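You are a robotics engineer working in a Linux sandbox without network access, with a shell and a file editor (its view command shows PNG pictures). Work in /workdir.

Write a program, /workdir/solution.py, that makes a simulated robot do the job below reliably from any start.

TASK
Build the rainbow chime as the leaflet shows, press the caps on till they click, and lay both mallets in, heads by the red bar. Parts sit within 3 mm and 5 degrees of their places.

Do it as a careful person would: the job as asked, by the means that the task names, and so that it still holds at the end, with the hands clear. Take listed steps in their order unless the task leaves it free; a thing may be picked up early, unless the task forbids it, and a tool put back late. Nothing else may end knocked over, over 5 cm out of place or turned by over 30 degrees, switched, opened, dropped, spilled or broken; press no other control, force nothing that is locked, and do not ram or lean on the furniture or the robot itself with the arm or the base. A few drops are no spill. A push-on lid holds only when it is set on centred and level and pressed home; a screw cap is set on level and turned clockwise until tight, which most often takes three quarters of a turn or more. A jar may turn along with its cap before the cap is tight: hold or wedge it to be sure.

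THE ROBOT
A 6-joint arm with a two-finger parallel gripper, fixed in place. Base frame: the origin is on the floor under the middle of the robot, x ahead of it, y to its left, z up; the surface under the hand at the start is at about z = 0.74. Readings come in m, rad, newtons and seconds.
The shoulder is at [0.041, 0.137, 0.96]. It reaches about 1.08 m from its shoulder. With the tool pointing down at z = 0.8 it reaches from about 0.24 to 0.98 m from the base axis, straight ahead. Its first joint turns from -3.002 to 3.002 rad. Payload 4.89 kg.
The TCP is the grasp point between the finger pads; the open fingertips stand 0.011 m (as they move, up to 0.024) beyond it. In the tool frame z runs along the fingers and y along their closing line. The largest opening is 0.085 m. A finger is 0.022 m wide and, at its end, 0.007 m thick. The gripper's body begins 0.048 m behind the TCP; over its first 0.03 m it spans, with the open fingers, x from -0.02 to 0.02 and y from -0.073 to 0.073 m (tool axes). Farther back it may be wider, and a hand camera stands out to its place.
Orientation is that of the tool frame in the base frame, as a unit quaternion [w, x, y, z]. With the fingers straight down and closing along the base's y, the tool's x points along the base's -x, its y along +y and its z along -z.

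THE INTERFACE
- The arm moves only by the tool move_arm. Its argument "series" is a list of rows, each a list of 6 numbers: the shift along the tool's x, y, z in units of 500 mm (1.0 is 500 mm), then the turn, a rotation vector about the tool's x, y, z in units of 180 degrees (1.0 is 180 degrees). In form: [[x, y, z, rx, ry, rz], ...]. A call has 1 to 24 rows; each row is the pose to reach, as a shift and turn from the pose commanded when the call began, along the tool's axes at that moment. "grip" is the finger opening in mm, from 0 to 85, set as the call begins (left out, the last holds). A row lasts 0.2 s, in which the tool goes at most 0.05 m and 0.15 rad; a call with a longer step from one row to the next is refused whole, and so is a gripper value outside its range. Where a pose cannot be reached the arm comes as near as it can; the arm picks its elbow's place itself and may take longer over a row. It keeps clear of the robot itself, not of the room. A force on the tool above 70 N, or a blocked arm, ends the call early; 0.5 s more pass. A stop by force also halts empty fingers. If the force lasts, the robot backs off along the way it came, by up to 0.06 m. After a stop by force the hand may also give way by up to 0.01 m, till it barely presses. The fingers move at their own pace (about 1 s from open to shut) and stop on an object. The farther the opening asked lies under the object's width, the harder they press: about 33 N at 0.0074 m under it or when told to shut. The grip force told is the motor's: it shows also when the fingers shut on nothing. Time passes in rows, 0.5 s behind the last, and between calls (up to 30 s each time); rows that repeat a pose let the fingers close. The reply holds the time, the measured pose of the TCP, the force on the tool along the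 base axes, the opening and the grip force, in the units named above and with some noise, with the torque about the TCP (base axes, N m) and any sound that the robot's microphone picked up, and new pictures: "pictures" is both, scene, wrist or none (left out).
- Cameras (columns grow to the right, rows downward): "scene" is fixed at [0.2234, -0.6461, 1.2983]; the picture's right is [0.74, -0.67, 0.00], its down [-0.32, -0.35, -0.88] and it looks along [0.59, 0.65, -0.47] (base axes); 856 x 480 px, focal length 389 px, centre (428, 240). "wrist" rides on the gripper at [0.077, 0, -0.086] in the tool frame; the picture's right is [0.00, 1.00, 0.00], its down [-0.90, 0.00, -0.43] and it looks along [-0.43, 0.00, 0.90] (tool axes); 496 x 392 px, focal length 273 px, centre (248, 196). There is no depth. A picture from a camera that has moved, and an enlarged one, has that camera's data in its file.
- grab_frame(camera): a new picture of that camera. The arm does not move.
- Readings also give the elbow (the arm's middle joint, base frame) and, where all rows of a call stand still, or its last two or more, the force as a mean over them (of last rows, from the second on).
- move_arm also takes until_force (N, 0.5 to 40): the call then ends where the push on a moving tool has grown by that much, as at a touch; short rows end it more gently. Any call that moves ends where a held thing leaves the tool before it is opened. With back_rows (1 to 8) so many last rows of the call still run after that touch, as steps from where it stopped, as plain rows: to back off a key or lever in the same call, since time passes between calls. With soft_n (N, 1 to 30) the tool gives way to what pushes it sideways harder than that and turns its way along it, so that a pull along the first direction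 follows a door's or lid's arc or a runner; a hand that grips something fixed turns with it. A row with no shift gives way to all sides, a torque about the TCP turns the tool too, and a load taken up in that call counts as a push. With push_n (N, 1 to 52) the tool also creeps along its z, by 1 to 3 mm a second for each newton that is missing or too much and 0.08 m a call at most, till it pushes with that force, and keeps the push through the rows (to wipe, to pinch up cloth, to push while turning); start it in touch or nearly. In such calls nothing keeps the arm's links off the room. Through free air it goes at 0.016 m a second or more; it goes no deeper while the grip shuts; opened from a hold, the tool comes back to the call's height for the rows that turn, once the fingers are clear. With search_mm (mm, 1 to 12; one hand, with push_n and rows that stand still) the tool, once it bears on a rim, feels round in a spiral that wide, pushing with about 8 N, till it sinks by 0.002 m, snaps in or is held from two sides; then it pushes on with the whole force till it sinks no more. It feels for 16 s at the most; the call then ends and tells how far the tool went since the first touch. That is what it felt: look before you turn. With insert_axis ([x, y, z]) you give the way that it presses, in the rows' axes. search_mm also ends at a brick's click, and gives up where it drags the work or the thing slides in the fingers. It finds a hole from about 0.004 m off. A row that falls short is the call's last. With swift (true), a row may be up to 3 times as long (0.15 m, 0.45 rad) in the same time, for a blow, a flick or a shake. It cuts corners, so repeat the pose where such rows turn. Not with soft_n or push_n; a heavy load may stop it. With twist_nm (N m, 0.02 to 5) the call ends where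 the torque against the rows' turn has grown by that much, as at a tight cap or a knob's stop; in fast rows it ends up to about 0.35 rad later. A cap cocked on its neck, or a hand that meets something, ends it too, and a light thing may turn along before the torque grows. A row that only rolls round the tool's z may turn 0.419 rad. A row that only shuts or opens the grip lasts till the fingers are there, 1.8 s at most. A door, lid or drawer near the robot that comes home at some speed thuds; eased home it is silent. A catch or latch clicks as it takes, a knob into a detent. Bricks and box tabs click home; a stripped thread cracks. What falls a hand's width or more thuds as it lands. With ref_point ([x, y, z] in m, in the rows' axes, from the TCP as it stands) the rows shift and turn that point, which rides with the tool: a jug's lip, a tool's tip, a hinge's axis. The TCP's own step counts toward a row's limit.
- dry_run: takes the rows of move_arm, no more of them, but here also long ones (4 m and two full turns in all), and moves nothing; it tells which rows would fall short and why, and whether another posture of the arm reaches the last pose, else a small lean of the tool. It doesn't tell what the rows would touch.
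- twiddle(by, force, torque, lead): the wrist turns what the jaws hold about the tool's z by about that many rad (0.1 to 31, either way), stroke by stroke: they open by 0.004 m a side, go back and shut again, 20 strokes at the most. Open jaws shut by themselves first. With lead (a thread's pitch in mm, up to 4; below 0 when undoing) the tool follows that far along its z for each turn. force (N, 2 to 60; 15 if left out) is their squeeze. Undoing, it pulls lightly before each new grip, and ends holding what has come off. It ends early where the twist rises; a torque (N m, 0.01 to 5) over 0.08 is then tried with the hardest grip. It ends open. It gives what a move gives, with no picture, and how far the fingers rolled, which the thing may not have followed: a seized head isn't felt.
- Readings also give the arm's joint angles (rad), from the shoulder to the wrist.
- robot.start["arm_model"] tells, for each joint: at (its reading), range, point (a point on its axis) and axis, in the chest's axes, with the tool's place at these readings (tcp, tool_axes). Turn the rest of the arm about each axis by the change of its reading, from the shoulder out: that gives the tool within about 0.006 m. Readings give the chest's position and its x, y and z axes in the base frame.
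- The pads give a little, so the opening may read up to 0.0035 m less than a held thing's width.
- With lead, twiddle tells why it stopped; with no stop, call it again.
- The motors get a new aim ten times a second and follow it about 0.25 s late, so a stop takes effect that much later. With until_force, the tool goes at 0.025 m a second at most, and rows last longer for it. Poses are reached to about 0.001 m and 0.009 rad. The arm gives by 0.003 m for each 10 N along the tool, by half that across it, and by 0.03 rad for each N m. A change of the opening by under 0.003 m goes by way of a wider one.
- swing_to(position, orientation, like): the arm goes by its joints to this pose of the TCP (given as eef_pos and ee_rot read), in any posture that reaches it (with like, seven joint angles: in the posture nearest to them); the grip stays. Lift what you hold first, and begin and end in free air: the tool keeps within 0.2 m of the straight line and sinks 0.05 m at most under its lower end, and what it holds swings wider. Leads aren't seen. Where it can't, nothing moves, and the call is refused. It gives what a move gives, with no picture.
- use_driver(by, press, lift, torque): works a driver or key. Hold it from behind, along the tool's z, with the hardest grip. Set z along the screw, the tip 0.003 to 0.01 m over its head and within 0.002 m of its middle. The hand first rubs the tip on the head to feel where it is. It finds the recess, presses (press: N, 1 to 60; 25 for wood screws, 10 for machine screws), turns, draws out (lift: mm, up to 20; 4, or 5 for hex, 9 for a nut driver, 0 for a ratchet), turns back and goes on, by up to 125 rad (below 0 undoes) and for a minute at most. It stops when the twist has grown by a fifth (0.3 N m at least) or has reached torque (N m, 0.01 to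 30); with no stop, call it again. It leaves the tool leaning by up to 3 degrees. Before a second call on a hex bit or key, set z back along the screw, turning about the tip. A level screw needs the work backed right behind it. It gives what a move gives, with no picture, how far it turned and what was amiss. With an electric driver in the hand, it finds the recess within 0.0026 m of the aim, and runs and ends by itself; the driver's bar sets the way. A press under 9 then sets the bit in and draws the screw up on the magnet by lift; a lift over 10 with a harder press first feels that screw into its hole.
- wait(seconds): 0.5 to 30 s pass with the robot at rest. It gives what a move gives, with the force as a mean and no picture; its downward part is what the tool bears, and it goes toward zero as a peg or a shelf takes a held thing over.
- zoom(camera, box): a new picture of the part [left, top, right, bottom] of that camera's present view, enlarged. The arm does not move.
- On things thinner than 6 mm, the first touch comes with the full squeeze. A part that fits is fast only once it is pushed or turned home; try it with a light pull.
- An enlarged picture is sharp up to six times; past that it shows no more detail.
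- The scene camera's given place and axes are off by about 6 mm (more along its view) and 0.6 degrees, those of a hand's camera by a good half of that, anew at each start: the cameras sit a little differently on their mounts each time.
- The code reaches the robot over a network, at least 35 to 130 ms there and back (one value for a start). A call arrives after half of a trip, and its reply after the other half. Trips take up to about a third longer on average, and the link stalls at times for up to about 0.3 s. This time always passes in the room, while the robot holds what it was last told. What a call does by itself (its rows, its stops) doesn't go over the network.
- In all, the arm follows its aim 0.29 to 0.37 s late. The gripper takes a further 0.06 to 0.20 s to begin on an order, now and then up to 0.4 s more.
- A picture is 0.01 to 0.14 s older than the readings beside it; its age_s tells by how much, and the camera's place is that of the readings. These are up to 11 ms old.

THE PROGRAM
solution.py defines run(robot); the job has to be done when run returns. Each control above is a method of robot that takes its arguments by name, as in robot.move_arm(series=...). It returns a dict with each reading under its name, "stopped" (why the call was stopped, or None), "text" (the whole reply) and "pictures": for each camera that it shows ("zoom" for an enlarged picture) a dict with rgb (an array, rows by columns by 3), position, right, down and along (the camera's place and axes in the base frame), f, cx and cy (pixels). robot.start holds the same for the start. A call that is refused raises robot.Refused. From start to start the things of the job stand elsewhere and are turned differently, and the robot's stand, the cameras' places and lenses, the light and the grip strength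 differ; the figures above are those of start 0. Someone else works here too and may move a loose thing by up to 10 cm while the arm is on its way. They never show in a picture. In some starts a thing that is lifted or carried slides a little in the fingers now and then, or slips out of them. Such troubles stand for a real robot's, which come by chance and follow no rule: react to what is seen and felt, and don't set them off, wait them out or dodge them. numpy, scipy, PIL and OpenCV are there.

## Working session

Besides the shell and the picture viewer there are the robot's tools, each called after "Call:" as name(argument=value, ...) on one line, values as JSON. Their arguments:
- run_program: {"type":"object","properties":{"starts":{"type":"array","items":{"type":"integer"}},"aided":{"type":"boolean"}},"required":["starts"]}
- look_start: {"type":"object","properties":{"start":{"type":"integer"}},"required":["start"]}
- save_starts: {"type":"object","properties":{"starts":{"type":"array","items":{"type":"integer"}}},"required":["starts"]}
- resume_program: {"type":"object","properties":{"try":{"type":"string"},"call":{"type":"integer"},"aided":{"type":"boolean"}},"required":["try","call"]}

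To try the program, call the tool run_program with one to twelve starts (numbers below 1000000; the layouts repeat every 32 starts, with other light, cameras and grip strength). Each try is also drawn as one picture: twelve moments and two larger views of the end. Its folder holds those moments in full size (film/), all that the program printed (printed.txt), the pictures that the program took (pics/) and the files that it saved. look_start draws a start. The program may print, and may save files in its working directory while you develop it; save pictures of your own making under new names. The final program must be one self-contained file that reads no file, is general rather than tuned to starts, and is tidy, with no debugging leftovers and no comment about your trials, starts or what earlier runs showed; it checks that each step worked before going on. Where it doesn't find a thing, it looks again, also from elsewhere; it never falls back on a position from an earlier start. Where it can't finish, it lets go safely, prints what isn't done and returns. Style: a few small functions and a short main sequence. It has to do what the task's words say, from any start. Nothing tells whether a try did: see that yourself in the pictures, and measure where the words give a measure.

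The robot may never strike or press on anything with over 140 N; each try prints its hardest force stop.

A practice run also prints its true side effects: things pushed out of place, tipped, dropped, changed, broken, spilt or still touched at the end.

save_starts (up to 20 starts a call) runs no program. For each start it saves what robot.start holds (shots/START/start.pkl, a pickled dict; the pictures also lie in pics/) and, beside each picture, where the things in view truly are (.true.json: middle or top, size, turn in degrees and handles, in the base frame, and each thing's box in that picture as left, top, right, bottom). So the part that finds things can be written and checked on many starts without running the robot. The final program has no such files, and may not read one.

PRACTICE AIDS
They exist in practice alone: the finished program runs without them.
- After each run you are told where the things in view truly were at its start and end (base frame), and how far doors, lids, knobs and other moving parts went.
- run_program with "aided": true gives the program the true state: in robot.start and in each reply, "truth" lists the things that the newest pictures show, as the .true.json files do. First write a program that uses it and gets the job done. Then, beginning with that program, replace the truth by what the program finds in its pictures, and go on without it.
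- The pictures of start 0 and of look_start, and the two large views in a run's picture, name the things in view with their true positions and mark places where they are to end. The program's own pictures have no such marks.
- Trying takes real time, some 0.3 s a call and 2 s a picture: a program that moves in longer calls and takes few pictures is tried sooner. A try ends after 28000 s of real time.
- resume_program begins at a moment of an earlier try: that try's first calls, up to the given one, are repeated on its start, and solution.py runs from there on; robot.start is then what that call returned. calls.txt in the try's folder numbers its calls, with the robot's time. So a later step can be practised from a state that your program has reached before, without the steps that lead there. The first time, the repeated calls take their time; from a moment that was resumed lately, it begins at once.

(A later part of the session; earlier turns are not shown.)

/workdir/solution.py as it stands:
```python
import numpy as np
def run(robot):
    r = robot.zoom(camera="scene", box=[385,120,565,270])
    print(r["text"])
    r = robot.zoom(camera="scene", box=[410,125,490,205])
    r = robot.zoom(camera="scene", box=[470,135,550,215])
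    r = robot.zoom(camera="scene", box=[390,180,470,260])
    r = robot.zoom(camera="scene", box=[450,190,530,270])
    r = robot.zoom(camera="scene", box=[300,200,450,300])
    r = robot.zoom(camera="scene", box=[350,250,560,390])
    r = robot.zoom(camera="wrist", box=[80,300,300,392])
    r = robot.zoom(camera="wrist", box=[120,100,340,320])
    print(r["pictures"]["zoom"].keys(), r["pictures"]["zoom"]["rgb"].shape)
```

View /workdir/tmp/scenes.png

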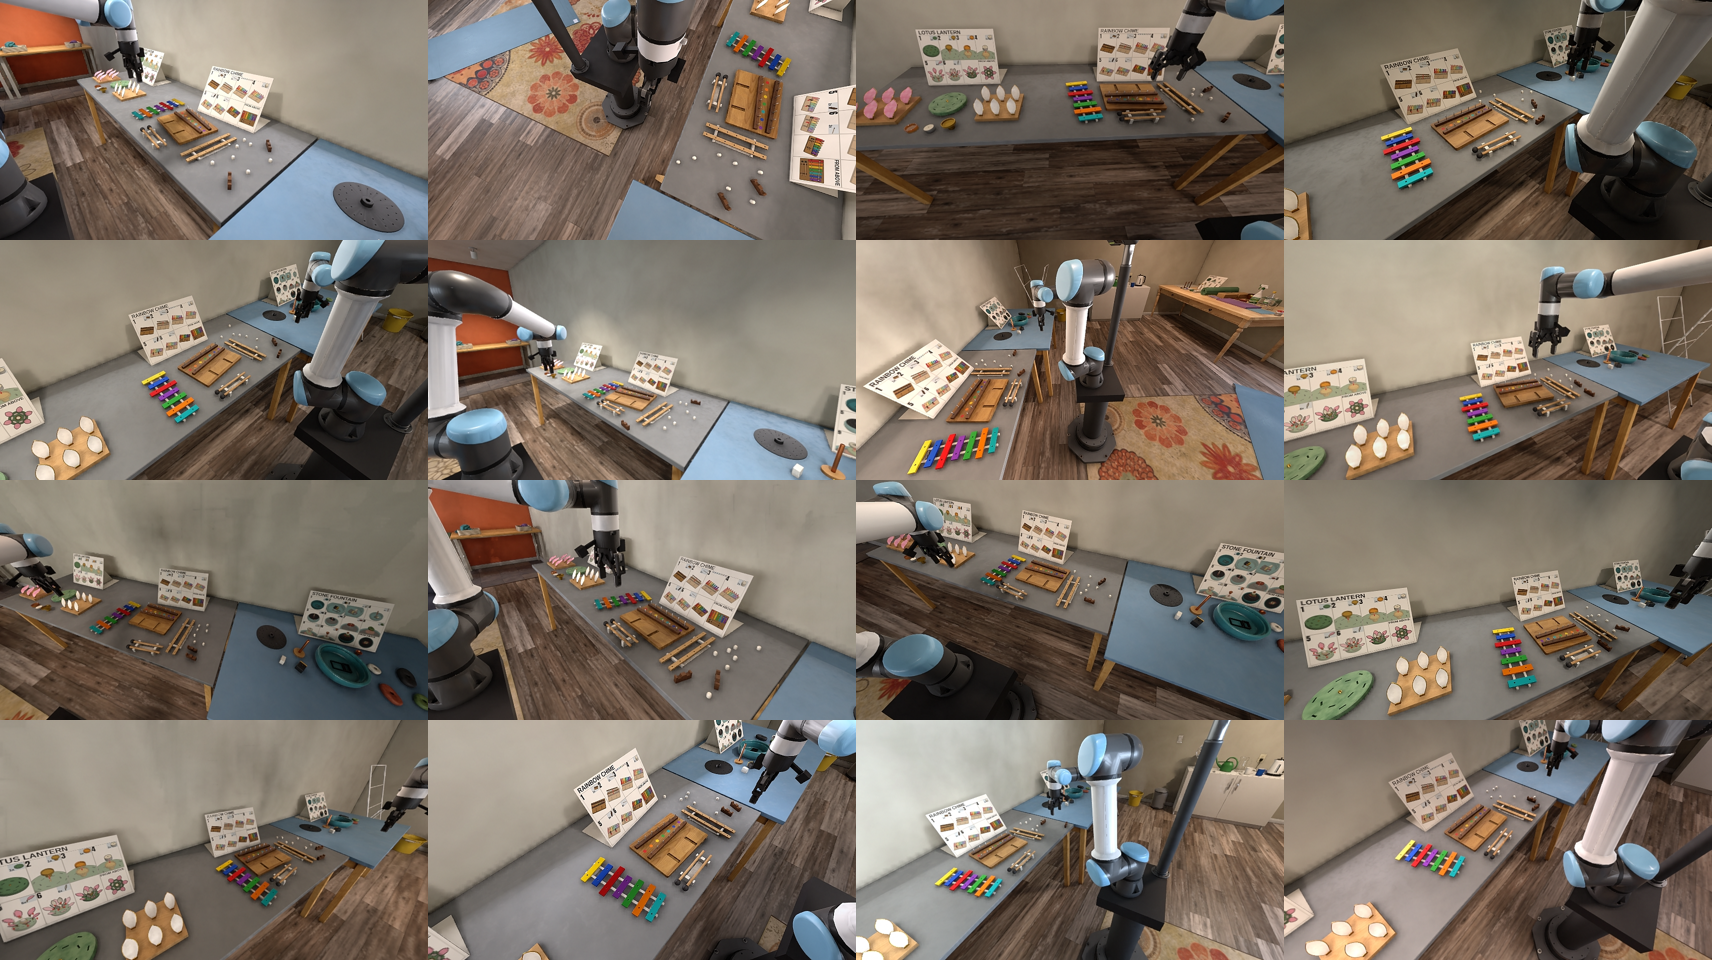

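View /workdir/tmp/wrists.png

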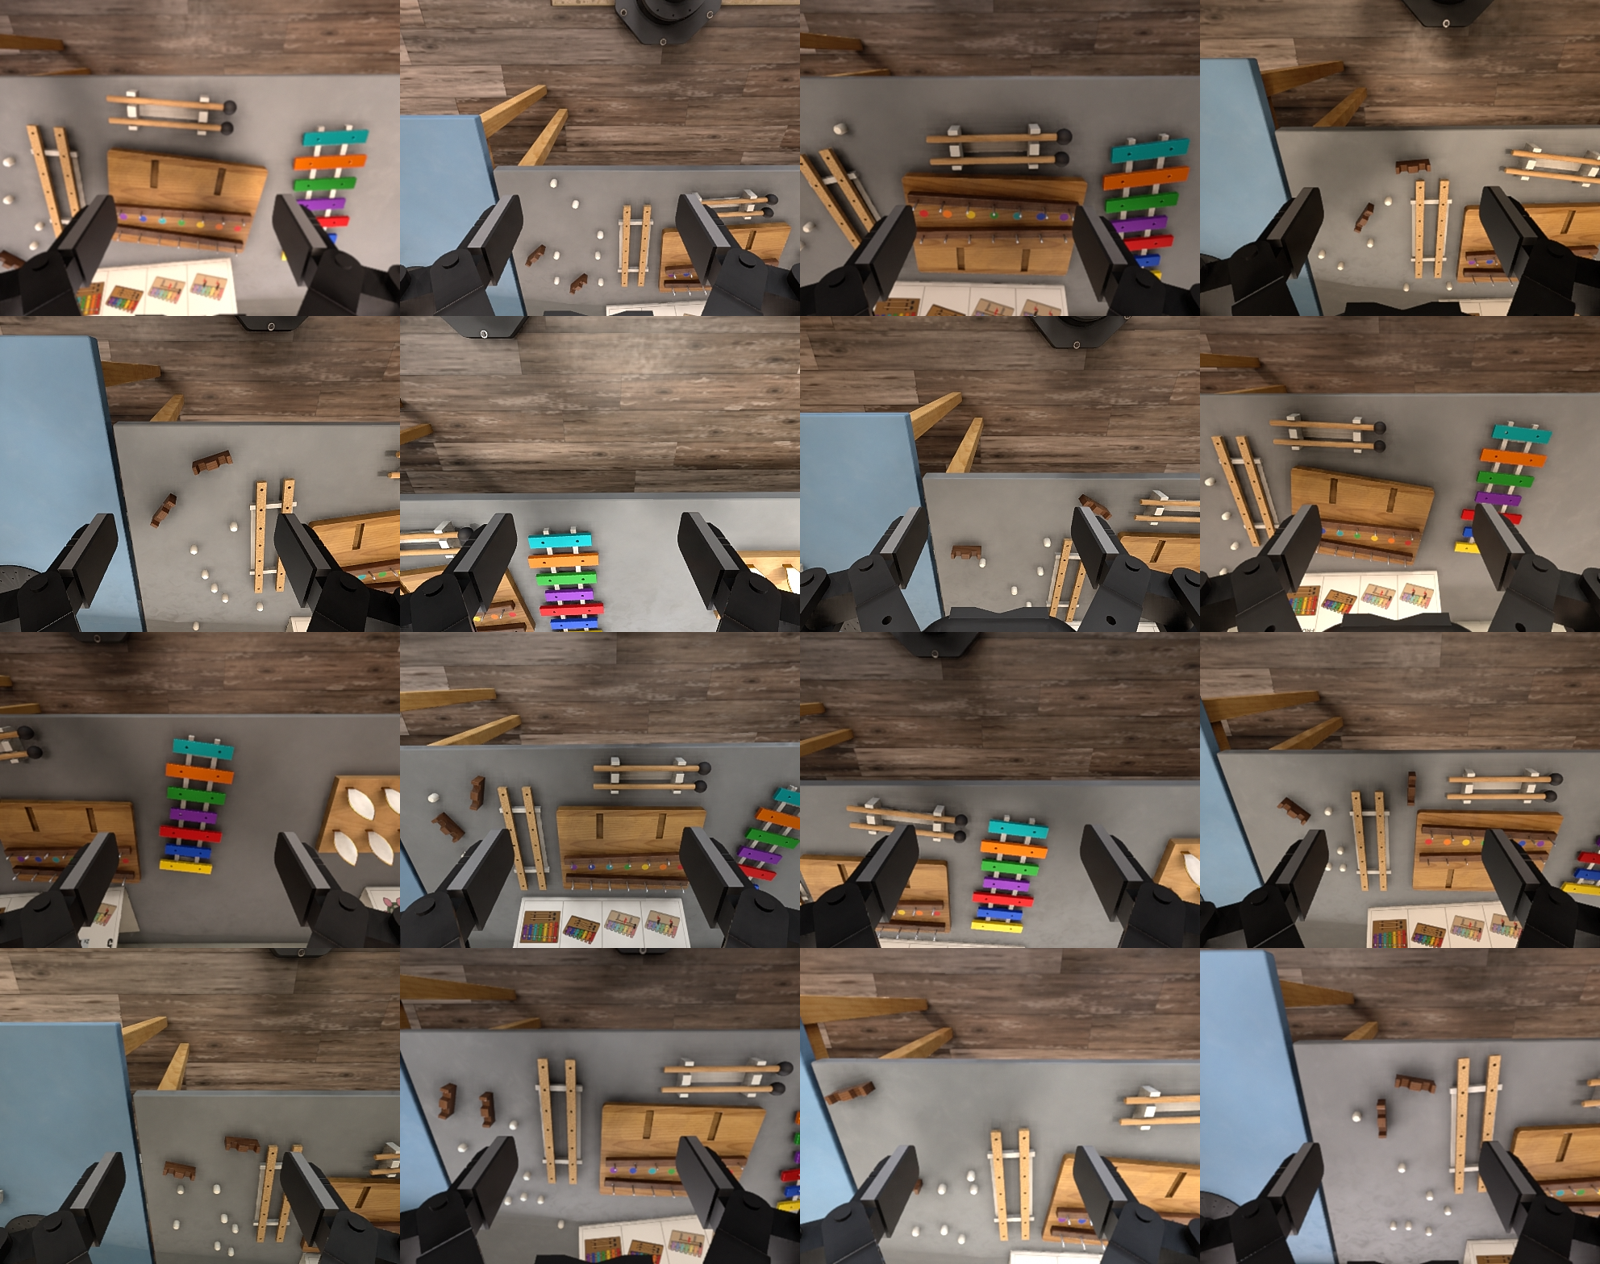

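```bash
cd /workdir; python3 - <<'EOF'
import json,pickle,numpy as np
from scipy.spatial.transform import Rotation as Ro
np.set_printoptions(precision=4,suppress=True,linewidth=200)
for s in range(16):
    d=pickle.load(open(f'shots/{s}/start.pkl','rb'))
    q=d['ee_rot'];R=Ro.from_quat([*q[1:],q[0]]).as_matrix();p=np.array(d['eef_pos'])
    w=d['pictures']['wrist']
    print(s,p,q,'cam',R.T@(np.array(w['position'])-p),R.T@np.array(w['along']),R.T@np.array(w['right']),w['f'],w['rgb'].shape,d['pictures']['scene']['f'],d['pictures']['scene']['rgb'].shape,d['chest position'])
for s in range(16):
    seen={}
    for c in ('scene','wrist'):
        d=json.load(open(f'/workdir/shots/{s}/pics/000_{c}.true.json'))
        for t in d['things']:
            seen[(t['name'],tuple(t['centre']))]=t
    print(s,' | '.join(f"{t['name'][:9]} {t['centre'][0]:.2f},{t['centre'][1]:.2f},{t['yaw']:.0f}" for t in seen.values() if t['name'].split()[0] not in('orange','green','blue','purple','red')), [t['foot_top_z'] for t in seen.values() if 'base' in t['name']], set(tuple(t['size']) for t in seen.values()).__len__())
EOF
```

```text
0 [0.5376 0.2013 1.0494] [0.0, 0.0, 1.0, 0.0] cam [ 0.0761  0.0007 -0.0875] [-0.4295 -0.0002  0.9032] [-0.0004  1.      0.0001] 273.2 (392, 496, 3) 389.3 (480, 856, 3) [-0.0, -0.0002, 0.9599]
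1 [ 0.3389 -0.2893  1.0834] [0.0, -0.001, 1.0, -0.001] cam [ 0.0773 -0.0011 -0.0875] [-0.4304 -0.0005  0.9026] [-0.001  1.    -0.   ] 273.2 (392, 496, 3) 313.5 (480, 856, 3) [-0.0002, -0.0001, 0.9598]
2 [0.547  0.1334 0.9905] [0.0, 0.0, 1.0, 0.0] cam [ 0.0777  0.0006 -0.0879] [-0.4308  0.0008  0.9025] [ 0.0011  1.     -0.0003] 273.2 (392, 496, 3) 319.3 (480, 856, 3) [-0.0, -0.0001, 0.9598]
3 [ 0.3916 -0.2009  1.0337] [0.0, 0.0, 1.0, 0.0] cam [ 0.0781  0.0005 -0.0864] [-0.4312  0.0004  0.9023] [0.0008 1.     0.    ] 273.2 (392, 496, 3) 386.2 (480, 856, 3) [0.0001, -0.0, 0.96]
4 [ 0.4435 -0.2945  1.0046] [0.0, 0.0, 1.0, 0.0] cam [ 0.0761 -0.0002 -0.0873] [-0.4297  0.      0.903 ] [0.0004 1.     0.0002] 273.2 (392, 496, 3) 392.0 (480, 856, 3) [0.0002, -0.0001, 0.96]
5 [0.4139 0.4416 0.9883] [0.0, 0.0, 1.0, 0.0] cam [ 0.0762 -0.0007 -0.0873] [-0.4292 -0.0001  0.9032] [0.0014 1.     0.0007] 273.2 (392, 496, 3) 323.4 (480, 856, 3) [0.0001, -0.0001, 0.96]
6 [ 0.3862 -0.3276  1.0266] [0.0, 0.0, 1.0, 0.0] cam [ 0.077   0.0007 -0.0873] [-0.4308  0.0009  0.9024] [-0.0003  1.     -0.0011] 273.2 (392, 496, 3) 284.3 (480, 856, 3) [-0.0002, 0.0, 0.96]
7 [0.5274 0.1895 1.0879] [0.0, 0.0, 1.0, 0.0] cam [ 0.0765  0.0007 -0.0874] [-0.4296 -0.0002  0.903 ] [0.0009 1.     0.0007] 273.2 (392, 496, 3) 333.0 (480, 856, 3) [-0.0, 0.0001, 0.9599]
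8 [0.4747 0.4272 1.0852] [0.0, 0.0, 1.0, 0.0] cam [ 0.0758 -0.0004 -0.0873] [-0.4294  0.0011  0.9031] [-0.0002  1.     -0.0013] 273.2 (392, 496, 3) 257.4 (480, 856, 3) [0.0, 0.0001, 0.9601]
9 [ 0.5128 -0.1251  1.0676] [0.0, 0.0, 1.0, 0.0] cam [ 0.077  -0.0009 -0.0872] [-0.4289  0.0002  0.9034] [0.0019 1.     0.0006] 273.2 (392, 496, 3) 390.5 (480, 856, 3) [-0.0, 0.0001, 0.9602]
10 [0.402  0.2586 1.0268] [0.0, 0.0, 1.0, 0.0] cam [ 0.0766 -0.0005 -0.0872] [-0.4291  0.0007  0.9032] [-0.0007  1.     -0.0012] 273.2 (392, 496, 3) 316.7 (480, 856, 3) [0.0001, -0.0, 0.9603]
11 [ 0.5559 -0.0719  1.0673] [0.0, 0.0, 1.0, 0.0] cam [ 0.0762 -0.0002 -0.0868] [-0.43    0.0006  0.9029] [-0.0002  1.     -0.0008] 273.2 (392, 496, 3) 257.4 (480, 856, 3) [0.0001, 0.0002, 0.96]
12 [ 0.4778 -0.4069  1.0204] [0.0, 0.0, 1.0, 0.0] cam [ 0.0764  0.0004 -0.0871] [-0.4317 -0.0003  0.9021] [0.0005 1.     0.0006] 273.2 (392, 496, 3) 257.4 (480, 856, 3) [-0.0001, -0.0001, 0.96]
13 [ 0.4729 -0.1814  1.0441] [0.0, -0.001, 1.0, 0.0] cam [ 0.0767 -0.0003 -0.0868] [-0.4306 -0.0017  0.9026] [-0.0005  1.      0.0015] 273.2 (392, 496, 3) 383.5 (480, 856, 3) [0.0, -0.0, 0.9601]
14 [ 0.5903 -0.2437  0.9833] [0.0, -0.001, 1.0, 0.0] cam [ 0.0777  0.0001 -0.0869] [-0.4304 -0.0009  0.9027] [-0.0013  1.      0.0004] 273.2 (392, 496, 3) 347.2 (480, 856, 3) [-0.0001, -0.0, 0.9602]
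15 [ 0.5158 -0.3631  1.0048] [0.0, 0.0, 1.0, 0.0] cam [ 0.0762 -0.0008 -0.0871] [-0.4297  0.0011  0.903 ] [ 0.0007  1.     -0.0009] 273.2 (392, 496, 3) 340.2 (480, 856, 3) [-0.0, 0.0002, 0.9601]
0 chime bas 0.76,0.17,-98 | cork stri 0.72,-0.06,-5 | cork stri 0.72,-0.10,-5 | yellow ch 0.90,0.47,-87 | teal chim 0.60,0.45,-87 | mallet cr 0.63,-0.29,133 | mallet cr 0.92,-0.26,-45 | chime mal 0.54,0.16,-95 | chime mal 0.57,0.16,-95 | pin cap 0.88,-0.15,121 | pin cap 0.85,-0.32,119 [[0.74, 0.797]] 12
1 chime bas 0.77,0.03,-86 | cork stri 0.72,-0.18,1 | cork stri 0.72,-0.22,1 | yellow ch 0.86,0.29,-104 | teal chim 0.57,0.36,-104 | mallet cr 0.86,-0.35,50 | mallet cr 0.75,-0.46,47 | chime mal 0.56,-0.00,-86 | chime mal 0.60,0.00,-86 | pin cap 0.86,-0.29,79 | pin cap 0.85,-0.41,-147 [[0.74, 0.797]] 12
2 chime bas 0.77,0.12,88 | cork stri 0.74,-0.11,12 | cork stri 0.75,-0.15,12 | yellow ch 0.90,0.41,-82 | teal chim 0.60,0.37,-82 | mallet cr 0.57,-0.27,39 | mallet cr 0.81,-0.35,22 | chime mal 0.58,0.14,-89 | chime mal 0.62,0.14,-89 | pin cap 0.77,-0.23,61 | pin cap 0.76,-0.28,97 [[0.74, 0.797]] 12
3 chime bas 0.72,0.09,-89 | cork stri 0.68,-0.11,1 | cork stri 0.69,-0.16,1 | yellow ch 0.87,0.39,-97 | teal chim 0.58,0.42,-97 | mallet cr 0.51,-0.18,-175 | mallet cr 0.64,-0.28,-121 | chime mal 0.50,0.10,-98 | chime mal 0.53,0.10,-98 | pin cap 0.87,-0.08,119 | pin cap 0.87,-0.19,67 [[0.74, 0.797]] 12
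4 chime bas 0.72,0.09,-80 | cork stri 0.68,-0.12,6 | cork stri 0.68,-0.17,6 | yellow ch 0.82,0.40,-90 | teal chim 0.52,0.40,-90 | mallet cr 0.60,-0.36,55 | mallet cr 0.51,-0.27,-160 | chime mal 0.48,0.13,-88 | chime mal 0.52,0.13,-88 | pin cap 0.88,-0.15,-56 | pin cap 0.96,-0.30,148 [[0.74, 0.797]] 12
5 chime bas 0.82,0.12,-80 | cork stri 0.77,-0.12,-3 | cork stri 0.76,-0.16,-3 | yellow ch 0.93,0.39,-87 | teal chim 0.62,0.37,-87 | mallet cr 0.57,-0.08,-10 | mallet cr 1.04,-0.27,11 | chime mal 0.60,0.11,-87 | chime mal 0.64,0.12,-87 | pin cap 0.87,-0.33,60 | pin cap 0.90,-0.28,-67 [[0.74, 0.797]] 12
6 chime bas 0.74,0.08,-92 | cork stri 0.78,-0.14,-2 | cork stri 0.78,-0.19,-2 | yellow ch 0.87,0.39,-79 | teal chim 0.57,0.33,-79 | mallet cr 0.55,-0.14,148 | mallet cr 0.67,-0.40,-1 | chime mal 0.54,0.05,-92 | chime mal 0.58,0.05,-92 | pin cap 0.81,-0.29,175 | pin cap 0.65,-0.22,-133 [[0.74, 0.797]] 12
7 chime bas 0.78,0.10,-101 | cork stri 0.71,-0.12,0 | cork stri 0.71,-0.16,0 | yellow ch 0.87,0.40,-97 | teal chim 0.57,0.43,-97 | mallet cr 0.57,-0.25,-93 | mallet cr 0.68,-0.29,-105 | chime mal 0.55,0.06,-93 | chime mal 0.59,0.06,-93 | pin cap 0.86,-0.23,-129 | pin cap 0.95,-0.29,-32 [[0.74, 0.797]] 12
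8 chime bas 0.74,0.12,-92 | cork stri 0.66,-0.12,0 | cork stri 0.66,-0.16,0 | yellow ch 0.80,0.39,-98 | teal chim 0.51,0.44,-98 | mallet cr 0.54,-0.27,175 | mallet cr 0.59,-0.25,173 | chime mal 0.49,0.02,-83 | chime mal 0.52,0.02,-83 | bar rest 0.66,0.41,-8 | white pet 0.60,0.74,-90 [[0.74, 0.797]] 13
9 chime bas 0.79,-0.06,-91 | cork stri 0.76,-0.27,0 | cork stri 0.76,-0.31,0 | yellow ch 0.94,0.20,-106 | teal chim 0.66,0.28,-106 | mallet cr 0.63,-0.37,73 | mallet cr 0.71,-0.45,119 | chime mal 0.58,-0.03,-91 | chime mal 0.62,-0.03,-91 | pin cap 0.89,-0.39,-19 | pin cap 1.00,-0.46,172 [[0.74, 0.797]] 12
10 chime bas 0.78,-0.01,-93 | cork stri 0.70,-0.21,2 | cork stri 0.70,-0.26,2 | yellow ch 0.88,0.25,-98 | teal chim 0.58,0.29,-98 | mallet cr 0.67,-0.38,176 | mallet cr 0.86,-0.41,-116 | chime mal 0.55,0.09,-98 | chime mal 0.58,0.09,-98 | mallet re 0.56,0.08,-98 | bar rest 0.73,0.27,-8 [[0.74, 0.797]] 13
11 chime bas 0.84,0.11,89 | cork stri 0.81,-0.12,0 | cork stri 0.81,-0.16,0 | yellow ch 0.95,0.40,-99 | teal chim 0.66,0.45,-99 | mallet cr 0.67,-0.05,88 | mallet cr 0.72,-0.30,134 | chime mal 0.64,0.13,-90 | chime mal 0.68,0.13,-90 | pin cap 0.88,-0.25,173 | pin cap 0.88,-0.21,53 [[0.74, 0.797]] 12
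12 chime bas 0.85,0.00,-92 | cork stri 0.79,-0.22,1 | cork stri 0.79,-0.27,1 | yellow ch 0.91,0.28,-79 | teal chim 0.62,0.22,-79 | mallet cr 0.71,-0.45,165 | mallet cr 0.64,-0.33,173 | chime mal 0.65,0.03,-83 | chime mal 0.69,0.04,-83 | pin cap 0.86,-0.35,89 | pin cap 0.96,-0.36,106 [[0.74, 0.797]] 12
13 chime bas 0.70,-0.02,-92 | cork stri 0.63,-0.23,-2 | cork stri 0.63,-0.28,-2 | yellow ch 0.84,0.31,-80 | teal chim 0.55,0.26,-80 | mallet cr 0.57,-0.46,69 | mallet cr 0.59,-0.39,-97 | chime mal 0.51,0.04,-90 | chime mal 0.54,0.04,-90 | pin cap 0.82,-0.36,-122 | pin cap 0.92,-0.28,-45 [[0.74, 0.797]] 12
14 chime bas 0.89,0.02,-96 | cork stri 0.85,-0.19,4 | cork stri 0.85,-0.24,4 | yellow ch 0.96,0.34,-79 | teal chim 0.66,0.28,-79 | mallet cr 0.84,-0.43,-180 | mallet cr 0.64,-0.47,-165 | chime mal 0.65,0.06,-88 | chime mal 0.68,0.06,-88 | pin cap 1.00,-0.33,33 | pin cap 0.97,-0.43,127 [[0.74, 0.797]] 12
15 chime bas 0.76,0.01,-88 | cork stri 0.66,-0.21,5 | cork stri 0.66,-0.26,5 | yellow ch 0.93,0.36,-72 | teal chim 0.64,0.27,-72 | mallet cr 0.62,-0.40,-90 | mallet cr 0.56,-0.34,169 | chime mal 0.55,0.04,-85 | chime mal 0.58,0.04,-85 | pin cap 0.82,-0.30,11 | pin cap 0.91,-0.35,-108 [[0.74, 0.797]] 12
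```

```bash
mkdir -p /workdir/dev; cd /workdir; cat > dev/base_lib.py <<'EOF'
import numpy as np, pickle, cv2
from scipy.spatial.transform import Rotation as Ro
np.set_printoptions(precision=4, suppress=True, linewidth=200)
LOG=[]
def qR(q): return Ro.from_quat([q[1],q[2],q[3],q[0]]).as_matrix()
DOWN=np.diag([-1.,1,-1])
def ori(yaw=0,lean=0,side=0):
    return Ro.from_euler('z',yaw,degrees=True).as_matrix()@DOWN@Ro.from_euler('y',-lean,degrees=True).as_matrix()@Ro.from_euler('x',side,degrees=True).as_matrix()
class Arm:
    def __init__(s,robot):
        s.r=robot; s.last=robot.start
        s.p=np.array(robot.start['eef_pos']); s.R=qR(robot.start['ee_rot'])
        s.n=0
    def log(s,tag,r):
        d={k:v for k,v in r.items()}
        d['tag']=tag; d['cmd']=(s.p.copy(),s.R.copy())
        LOG.append(d)
        return r
    def go(s,p,R=None,tag='go',step=0.048,hold=0,**kw):
        p=np.array(p,float); R=s.R if R is None else R
        while True:
            d=s.R.T@(p-s.p); w=Ro.from_matrix(s.R.T@R).as_rotvec()
            n=int(max(1,np.ceil(np.linalg.norm(d)/step),np.ceil(np.linalg.norm(w)/0.145)))
            m=min(n,24-hold)
            rows=[list(np.r_[d*k/n/0.5,w*k/n/np.pi]) for k in range(1,m+1)]
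            rows+=[rows[-1]]*hold
            k2=dict(kw)
            if m<n: k2.pop('pictures',None)
            r=s.r.move_arm(series=rows,**k2)
            s.p=s.p+s.R@d*m/n; s.R=s.R@Ro.from_rotvec(w*m/n).as_matrix()
            s.last=r; s.log(tag,r)
            e=np.array(r['eef_pos'])-s.p; ew=Ro.from_matrix(qR(r['ee_rot'])@s.R.T).as_rotvec()
            print(tag,'t',r['clock'],'err mm',np.round(e*1000,1),'rot mrad',np.round(ew*1000,1),'F',r['ft_force'],'w',r['width'],r['grip_force'],r['stopped'])
            if m==n or r['stopped']: return r
    def zoom(s,box,tag='zoom',cam='wrist'):
        r=s.r.zoom(camera=cam,box=[int(b) for b in box]); return s.log(tag,r)
    def grab(s,tag='grab',cam='wrist'):
        r=s.r.grab_frame(camera=cam); return s.log(tag,r)
def proj(pic,P):
    d=np.asarray(P)-np.array(pic['position']); z=d@np.array(pic['along'])
    return np.stack([pic['cx']+pic['f']*(d@np.array(pic['right']))/z,pic['cy']+pic['f']*(d@np.array(pic['down']))/z],-1)
def box_at(uv,k):
    w,h=496/k,392/k
    x=np.clip(uv[0]-w/2,0,496-w); y=np.clip(uv[1]-h/2,0,392-h)
    return [x,y,x+w,y+h]
def dump():
    pickle.dump(LOG,open('log.pkl','wb'))
EOF
cat > dev/ex1.py <<'EOF'
def run(robot):
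    a=Arm(robot); a.log('start',robot.start)
    T=robot.start['truth']; print(T if not isinstance(T,list) else T[:2])
    c=np.array([0.759,0.169,0.76])
    try:
        r=a.go([0.76,0.169,0.95],ori(0),pictures='wrist',tag='cal'); print(r['text']); print({k:v for k,v in r.items() if k not in('pictures','text')})
        r=a.grab('again'); print(r['text']); print(r.keys())
        r=a.grab('again')
        for yaw,lean,side,h in [(-8,0,0,.12),(50,0,0,.16),(100,0,0,.16),(-50,0,0,.16),(-100,0,0,.16),(0,-20,0,.16),(0,15,0,.16),(0,0,15,.16),(0,0,-15,.16)]:
            R=ori(yaw,lean,side)
            look=R@np.array([-0.43,0,0.903]); 
            cam=c-look*(h+0.1)
            p=cam-R@np.array([0.077,0,-0.087])
            p[2]=max(p[2],0.87)
            a.go(p,R,pictures='wrist',tag='cal')
        r=a.go([0.80,0.165,0.84],ori(-8),pictures='both',tag='close')
        pic=r['pictures']['wrist']
        a.zoom(box_at(proj(pic,[0.78,0.165,0.78]),4)); a.zoom(box_at(proj(pic,[0.84,0.155,0.79]),4))
        r=a.go([0.72,0.24,0.83],ori(-8),pictures='wrist',tag='slot')
        a.zoom(box_at(proj(r['pictures']['wrist'],[0.70,0.24,0.76]),2))
        r=a.go([0.66,0.455,0.85],ori(-87),tag='bar')
        r=a.go([0.653,0.455,0.80],ori(-87),pictures='wrist',tag='bar')
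        a.zoom(box_at(proj(r['pictures']['wrist'],[0.651,0.49,0.758]),5))
        r=a.go([0.6,0.16,0.87],ori(-95),tag='mallet')
        r=a.go([0.556,0.16,0.84],ori(-95),pictures='wrist',tag='mallet')
        r=a.go([0.58,0.16,0.86],ori(-5),pictures='wrist',tag='mallet')
        r=a.go([0.72,-0.08,0.86],ori(-5),pictures='wrist',tag='strip')
        r=a.go([0.72,-0.058,0.80],ori(-5),pictures='wrist',tag='strip')
        a.zoom(box_at(proj(r['pictures']['wrist'],[0.681,-0.055,0.758]),5))
        r=a.go([0.66,-0.289,0.85],ori(0),tag='cradle')
        r=a.go([0.63,-0.289,0.81],ori(-47,15),pictures='wrist',tag='cradle')
        a.zoom(box_at(proj(r['pictures']['wrist'],[0.63,-0.289,0.754]),2.2))
        r=a.go([0.63,-0.289,0.81],ori(43,0),pictures='wrist',tag='cradle')
        r=a.go([0.846,-0.322,0.85],ori(0),pictures='wrist',tag='cap')
        r=a.go([0.846,-0.322,0.80],ori(0),pictures='wrist',tag='cap')
        a.zoom(box_at(proj(r['pictures']['wrist'],[0.846,-0.322,0.747]),6))
        r=a.go([0.846,-0.322,0.85],ori(0),pictures='both',tag='shut',grip=15,hold=5)
        a.zoom(box_at(proj(r['pictures']['scene'],[0.846,-0.322,0.9]),1)if 0 else [470,150,640,310],cam='scene')
        rr=robot.dry_run(series=[[-0.5,0,0,0,0,0]]); print(rr)
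    finally: dump()
EOF
cat dev/base_lib.py dev/ex1.py > solution.py
```

```text
(no output)
```

Call:
run_program(starts=[0], aided=true)

```text
start 0: the program ran to its end; ended at 53 s after 36 calls; force stops 0; side effects: none; picture: runs/003_start0/film.png
truly, at the start (base frame, m): chime base middle [0.759, 0.169, 0.769], turned -98.0 degrees; cork strip middle [0.721, -0.058, 0.754], turned -5.0 degrees; cork strip middle [0.717, -0.105, 0.754], turned -5.0 degrees; red chime bar middle [0.803, 0.462, 0.754], turned -87.0 degrees; orange chime bar middle [0.653, 0.455, 0.754], turned -87.0 degrees; yellow chime bar middle [0.903, 0.467, 0.754], turned -87.0 degrees; green chime bar middle [0.703, 0.458, 0.754], turned -87.0 degrees; teal chime bar middle [0.604, 0.453, 0.754], turned -87.0 degrees; blue chime bar middle [0.853, 0.465, 0.754], turned -87.0 degrees; purple chime bar middle [0.753, 0.46, 0.754], turned -87.0 degrees; mallet cradle middle [0.63, -0.289, 0.754], turned 133.0 degrees; mallet cradle middle [0.924, -0.261, 0.754], turned -45.0 degrees; chime mallet middle [0.538, 0.16, 0.764], turned -95.0 degrees; chime mallet middle [0.574, 0.157, 0.764], turned -95.0 degrees; pin cap middle [0.883, -0.149, 0.747], turned 121.0 degrees; pin cap middle [0.846, -0.322, 0.747], turned 119.0 degrees
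truly, at the end (base frame, m): chime base middle [0.759, 0.169, 0.769], turned -98.0 degrees; cork strip middle [0.721, -0.058, 0.754], turned -5.0 degrees; cork strip middle [0.717, -0.105, 0.754], turned -5.0 degrees; red chime bar middle [0.803, 0.462, 0.754], turned -87.0 degrees; orange chime bar middle [0.653, 0.455, 0.754], turned -87.0 degrees; yellow chime bar middle [0.903, 0.467, 0.754], turned -87.0 degrees; green chime bar middle [0.703, 0.458, 0.754], turned -87.0 degrees; teal chime bar middle [0.604, 0.453, 0.754], turned -87.0 degrees; blue chime bar middle [0.853, 0.465, 0.754], turned -87.0 degrees; purple chime bar middle [0.753, 0.46, 0.754], turned -87.0 degrees; mallet cradle middle [0.63, -0.289, 0.754], turned 133.0 degrees; mallet cradle middle [0.924, -0.261, 0.754], turned -45.0 degrees; chime mallet middle [0.538, 0.16, 0.764], turned -95.0 degrees; chime mallet middle [0.574, 0.157, 0.764], turned -95.0 degrees; pin cap middle [0.883, -0.149, 0.747], turned 121.0 degrees; pin cap middle [0.846, -0.322, 0.747], turned 119.0 degrees
, 'would fall short': 'row 1 (row 1: joint 3 at its end (1 is at the shoulder); short by 0.179 m and 0.0 rad; no clear posture reaches the last pose from here)', 'truth': [{'name': 'chime base', 'centre': [0.759, 0.169, 0.769], 'size': [0.31, 0.23, 0.057], 'yaw': -98.0, 'tilt': 0, 'foot_top_z': [0.74, 0.797]}, {'name': 'cork strip', 'centre': [0.721, -0.058, 0.754], 'size': [0.28, 0.016, 0.008], 'yaw': -5.0, 'tilt': 0, 'foot_top_z': [0.75, 0.758]}, {'name': 'cork strip', 'centre': [0.717, -0.105, 0.754], 'size': [0.28, 0.016, 0.008], 'yaw': -5.0, 'tilt': 0, 'foot_top_z': [0.75, 0.758]}, {'name': 'red chime bar', 'centre': [0.803, 0.462, 0.754], 'size': [0.141, 0.025, 0.008], 'yaw': -87.0, 'tilt': 0, 'foot_top_z':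 [0.75, 0.758]}, {'name': 'orange chime bar', 'centre': [0.653, 0.455, 0.754], 'size': [0.135, 0.025, 0.008], 'yaw': -87.0, 'tilt': 0, 'foot_top_z': [0.75, 0.758]}, {'name': 'yellow chime bar', 'centre': [0.903, 0.467, 0.754], 'size': [0.128, 0.025, 0.008], 'yaw': -87.0, 'tilt': 0, 'foot_top_z': [0.75, 0.758]}, {'name': 'green chime bar', 'centre': [0.703, 0.458, 0.754], 'size': [0.121, 0.025, 0.008], 'yaw': -87.0, 'tilt': 0, 'foot_top_z': [0.75, 0.758]}, {'name': 'teal chime bar', 'centre': [0.604, 0.453, 0.754], 'size': [0.115, 0.025, 0.008], 'yaw': -87.0, 'tilt': 0, 'foot_top_z': [0.75, 0.758]}, {'name': 'blue chime bar', 'centre': [0.853, 0.465, 0.754], 'size': [0.108, 0.025, 0.008], 'yaw': -87.0, 'tilt': 0, 'foot_top_z': [0.75, 0.758]}, {'name': 'purple chime bar', 'centre': [0.753, 0.46, 0.754], 'size': [0.101, 0.025, 0.008], 'yaw': -87.0, 'tilt': 0, 'foot_top_z': [0.75, 0.758]}, {'name': 'mallet cradle', 'centre': [0.63, -0.289, 0.754], 'size': [0.014, 0.064, 0.028], 'yaw': 133.0, 'tilt': 0, 'foot_top_z': [0.74, 0.767]}, {'name': 'mallet cradle', 'centre': [0.924, -0.261, 0.754], 'size': [0.014, 0.064, 0.028], 'yaw': -45.0, 'tilt': 0, 'foot_top_z': [0.74, 0.767]}, {'name': 'chime mallet', 'centre': [0.538, 0.16, 0.764], 'size': [0.215, 0.024, 0.025], 'yaw': -95.0, 'tilt': 15, 'foot_top_z': [0.749, 0.779]}, {'name': 'chime mallet', 'centre': [0.574, 0.157, 0.764], 'size': [0.215, 0.024, 0.025], 'yaw': -95.0, 'tilt': 15, 'foot_top_z': [0.749, 0.779]}, {'name': 'pin cap', 'centre': [0.883, -0.149, 0.747], 'size': [0.015, 0.015, 0.015], 'yaw': 121.0, 'tilt': 0, 'foot_top_z': [0.74, 0.755]}, {'name': 'pin cap', 'centre': [0.846, -0.322, 0.747], 'size': [0.015, 0.015, 0.015], 'yaw': 119.0, 'tilt': 0, 'foot_top_z': [0.74, 0.755]}], 'pictures': {}}
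```

```bash
cd /workdir; ls runs; cat runs/003*/printed.txt | cut -c1-1200; ls runs/003*/ runs/003*/pics | grep -v json
```

```text
002_start0
003_start0
[{'name': 'chime base', 'centre': [0.759, 0.169, 0.769], 'size': [0.31, 0.23, 0.057], 'yaw': -98.0, 'tilt': 0, 'foot_top_z': [0.74, 0.797]}, {'name': 'cork strip', 'centre': [0.721, -0.058, 0.754], 'size': [0.28, 0.016, 0.008], 'yaw': -5.0, 'tilt': 0, 'foot_top_z': [0.75, 0.758]}]
cal t 1.9 err mm [-1.4  0.2 -2.7] rot mrad [0. 4. 0.] F [0.3, 0.4, -0.4] w 0.0853 0.1 None
clock: 1.9
eef_pos: [0.7586, 0.1692, 0.9473]
ee_rot: [-0.002, 0.0, 1.0, 0.0]
ft_force: [0.3, 0.4, -0.4]
moment: [-0.01, 0.03, 0.03]
width: 0.0853
grip_force: 0.1
joint angles: [0.051, 0.586, 0.0, 1.307, 1.89, 1.571, 0.051]
elbow: [0.2958, 0.0171, 1.3115]
joints allow a turn about the tool's z of: [2.967, -2.967]
chest position: [0.0001, -0.0002, 0.9599]
chest axes: [[1.0, -0.0001, 0.0], [0.0001, 1.0, 0.0], [0.0, 0.0, 1.0]]
{'stopped': None, 'clock': 1.9, 'eef_pos': [0.7586, 0.1692, 0.9473], 'ee_rot': [-0.002, 0.0, 1.0, 0.0], 'ft_force': [0.3, 0.4, -0.4], 'moment': [-0.01, 0.03, 0.03], 'width': 0.0853, 'grip_force': 0.1, 'joint angles': [0.051, 0.586, 0.0, 1.307, 1.89, 1.571, 0.051], 'elbow': [0.2958, 0.0171, 1.3115], "joints allow a turn about the tool's z of": [2.967, -2.967], 'chest position': [0.0001, -0.0002, 0.9599], 'chest axes': [[1.0, -0.0001, 0.0], [0.0001, 1.0, 0.0], [0.0, 0.0, 1.0]], 'truth': [{'name': 'chime base', 'centre': [0.759, 0.169, 0.769], 'size': [0.31, 0.23, 0.057], 'yaw': -98.0, 'tilt': 0, 'foot_top_z': [0.74, 0.797]}, {'name': 'cork strip', 'centre': [0.721, -0.058, 0.754], 'size': [0.28, 0.016, 0.008], 'yaw': -5.0, 'tilt': 0, 'foot_top_z': [0.75, 0.758]}, {'name': 'cork strip', 'centre': [0.717, -0.105, 0.754], 'size': [0.28, 0.016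, 0.008], 'yaw': -5.0, 'tilt': 0, 'foot_top_z': [0.75, 0.758]}, {'name': 'red chime bar', 'centre': [0.803, 0.462, 0.754], 'size': [0.141, 0.025, 0.008], 'yaw': -87.0, 'tilt': 0, 'foot_top_z': [0.75, 0.758]}, {'name': 'orange chime bar', 'centre': [0.653, 0.455, 0.754], 'size': [0.135, 0.025, 0.008], 'yaw': -87.0, 'tilt': 0, 'foot_top_z': [0.75, 0.7
taken
dict_keys(['stopped', 'text', 'taken', 'truth', 'pictures'])
cal t 3.3 err mm [-3.1  0.9 -1.2] rot mrad [0.3 4.  1.6] F [0.7, -0.5, 0.5] w 0.0853 0.1 None
cal t 5.4 err mm [-0.9 -0.7 -0.8] rot mrad [1.8 0.8 1. ] F [-0.2, 0.1, -0.7] w 0.0853 0.0 None
cal t 7.6 err mm [ 0.3 -0.6  0.2] rot mrad [-0.2  2.8  2.4] F [0.2, 0.2, -1.0] w 0.0853 0.0 None
cal t 12.1 err mm [ 0.7  0.5 -0.1] rot mrad [-1.8  0.8  1.7] F [0.4, 0.5, 1.0] w 0.0853 0.1 None
cal t 14.3 err mm [-0.4  0.3 -1.4] rot mrad [0.  0.  3.2] F [0.0, 0.4, -0.5] w 0.0853 0.0 None
cal t 17.7 err mm [-0.1 -0.9 -0.1] rot mrad [ 1.6  0.6 -2.3] F [-0.7, 0.3, 0.5] w 0.0853 0.1 None
cal t 19.4 err mm [-1.1 -1.3  0.1] rot mrad [ 2.5  0.9 -3.7] F [0.1, 0.2, -0.1] w 0.0853 0.1 None
cal t 20.8 err mm [1.2 0.1 0.2] rot mrad [-3.   1.7 -2.2] F [0.0, 0.0, -0.4] w 0.0853 0.1 None
cal t 22.3 err mm [ 0.6  0.1 -0.2] rot mrad [ 1.1  0.3 -2. ] F [-0.3, -0.6, -0.4] w 0.0853 0.1 None
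close t 23.6 err mm [ 1.7  0.2 -1.9] rot mrad [2.4 5.8 3.6] F [0.4, -0.1, -0.7] w 0.0853 0.1 None
slot t 25.2 err mm [0.5 0.3 0.3] rot mrad [ 0.  -0.   1.6] F [0.5, -0.2, 0.0] w 0.0853 0.1 None
bar t 28.0 err mm [-0.3 -1.7 -1. ] rot mrad [-2.8 -0.1 -0. ] F [-1.0, 0.5, 0.4] w 0.0853 0.2 None
bar t 29.2 err mm [ 0.  -0.1  0.3] rot mrad [-2.8 -0.1  4.2] F [0.0, -0.1, -0.6] w 0.0853 0.0 None
mallet t 31.4 err mm [-0.8  1.6 -1.6] rot mrad [ 4.2 -1.6  3.8] F [0.1, 0.3, -0.6] w 0.0853 0.0 None
mallet t 32.5 err mm [-0.4  1.5 -0.2] rot mrad [-0.1 -2.8  3.8] F [-0.1, -0.4, 0.2] w 0.0853 0.0 None
mallet t 35.5 err mm [-0.2 -0.4 -0.1] rot mrad [ 4.  -0.2 -0.8] F [0.0, 0.3, -0.1] w 0.0853 0.0 None
strip t 38.3 err mm [ 0.1 -0.4  2.2] rot mrad [ 4.  -0.2 -2.8] F [0.0, 0.2, -0.1] w 0.0853 0.1 None
strip t 40.4 err mm [-0.3 -1.   2.5] rot mrad [ 4.  -0.2 -2.8] F [-0.1, -0.2, -0.5] w 0.0853 0.2 None
cradle t 42.4 err mm [ 0.8 -0.4  1.4] rot mrad [ 6. -2. -2.] F [0.3, -0.4, 0.5] w 0.0853 0.1 None
cradle t 44.4 err mm [ 0.8  0.9 -0.1] rot mrad [-0.3 -0.6  0.5] F [-0.6, 0.5, 1.1] w 0.0853 0.1 None
cradle t 47.4 err mm [ 0.7  0.  -0.3] rot mrad [-1.1 -2.6  1.2] F [0.1, 1.8, 0.3] w 0.0853 0.1 None
cap t 49.4 err mm [ 1.9 -1.8 -1.1] rot mrad [ 4.  6. -2.] F [-0.8, -0.4, 1.1] w 0.0853 0.1 None
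cap t 50.5 err mm [ 1.  -1.7 -1.4] rot mrad [ 0. -0. -2.] F [-0.2, -0.8, 0.5] w 0.0853 0.2 None
shut t 52.7 err mm [ 0.4  0.5 -1.3] rot mrad [ 2.  2. -2.] F [0.2, 0.7, -0.9] w 0.0147 0.0 None
{'stopped': None, 'text': 'would fall short: row 1 (row 1: joint 3 at its end (1 is at the shoulder); short by 0.179 m and 0.0 rad; no clear posture reaches the last pose from here)', 'would fall short': 'row 1 (row 1: joint 3 at its end (1 is at the shoulder); short by 0.179 m and 0.0 rad; no clear posture reaches the last pose from here)', 'truth': [{'name': 'chime base', 'centre': [0.759, 0.169, 0.769], 'size': [0.31, 0.23, 0.057], 'yaw': -98.0, 'tilt': 0, 'foot_top_z': [0.74, 0.797]}, {'name': 'cork strip', 'centre': [0.721, -0.058, 0.754], 'size': [0.28, 0.016, 0.008], 'yaw': -5.0, 'tilt': 0, 'foot_top_z': [0.75, 0.758]}, {'name': 'cork strip', 'centre': [0.717, -0.105, 0.754], 'size': [0.28, 0.016, 0.008], 'yaw': -5.0, 'tilt': 0, 'foot_top_z': [0.75, 0.758]}, {'name': 'red chime bar', 'centre': [0.803, 0.462, 0.754], 'size': [0.141, 0.025, 0.008], 'yaw': -87.0, 'tilt': 0, 'foot_top_z': [0.75, 0.758]}, {'name': 'orange chime bar', 'centre': [0.653, 0.455, 0.754], 'size': [0.135, 0.025, 0.008], 'yaw': -87.0, 'tilt': 0, 'foot_top_z': [0.75, 0.758]}, {'name': 'yellow chime bar', 'centre': [0.903, 0.467, 0.754], 'size': [0.128, 0.025, 0.008], 'yaw': -87.0, 'tilt': 0, 'foot_top_z':
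runs/003_start0/:
calls.txt
film
film.png
log.pkl
pics
printed.txt
solution.py

runs/003_start0/pics:
000_scene.png
000_wrist.png
001_wrist.png
002_wrist.png
003_wrist.png
004_wrist.png
005_wrist.png
007_wrist.png
008_wrist.png
010_wrist.png
011_wrist.png
013_wrist.png
014_wrist.png
015_wrist.png
016_scene.png
016_wrist.png
017_zoom.png
018_zoom.png
019_wrist.png
020_zoom.png
022_wrist.png
024_zoom.png
026_wrist.png
027_wrist.png
029_wrist.png
030_wrist.png
031_zoom.png
034_wrist.png
035_zoom.png
036_wrist.png
037_wrist.png
039_wrist.png
040_zoom.png
041_scene.png
041_wrist.png
042_zoom.png
```

```bash
cd /workdir; cat > dev/mont.py <<'EOF'
import sys
from PIL import Image, ImageDraw
def mont(files,out,cols=3,size=(496,392)):
    rows=(len(files)+cols-1)//cols
    W=Image.new('RGB',(cols*size[0],rows*size[1]))
    for i,f in enumerate(files):
        im=Image.open(f).convert('RGB'); 
        s=min(size[0]/im.width,size[1]/im.height); im=im.resize((int(im.width*s),int(im.height*s)),Image.LANCZOS)
        ImageDraw.Draw(im).text((2,2),f.split('/')[-1],fill=(255,255,0))
        W.paste(im,(i%cols*size[0],i//cols*size[1]))
    W.save(out)
if __name__=='__main__':
    import glob,os
    d=glob.glob('/workdir/runs/'+sys.argv[1]+'*')[0]
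    cols=int(os.environ.get('C',3)); sc=float(os.environ.get('S',1))
    fs=[]
    for n in sys.argv[2:]:
        if '-' in n:
            a,b=map(int,n.split('-')); ns=range(a,b+1)
            for k in ns: fs+=sorted(glob.glob(f'{d}/pics/{k:03d}_*.png'))
        else:
            k=n.rstrip('swz'); suf=n[len(k):]
            fs+=sorted(glob.glob(f'{d}/pics/{int(k):03d}_{suf}*.png'))
    mont(fs,os.environ.get('O','/workdir/tmp/m.png'),min(cols,len(fs)),(int(496*sc),int(392*sc)))
EOF
python3 dev/mont.py 003 1 5 8 16w 17 18 19 20 22 ; O=tmp/m2.png python3 dev/mont.py 003 24 26 27 29 30 31 34 35 36 39 40 41w
```

```text
(no output)
```

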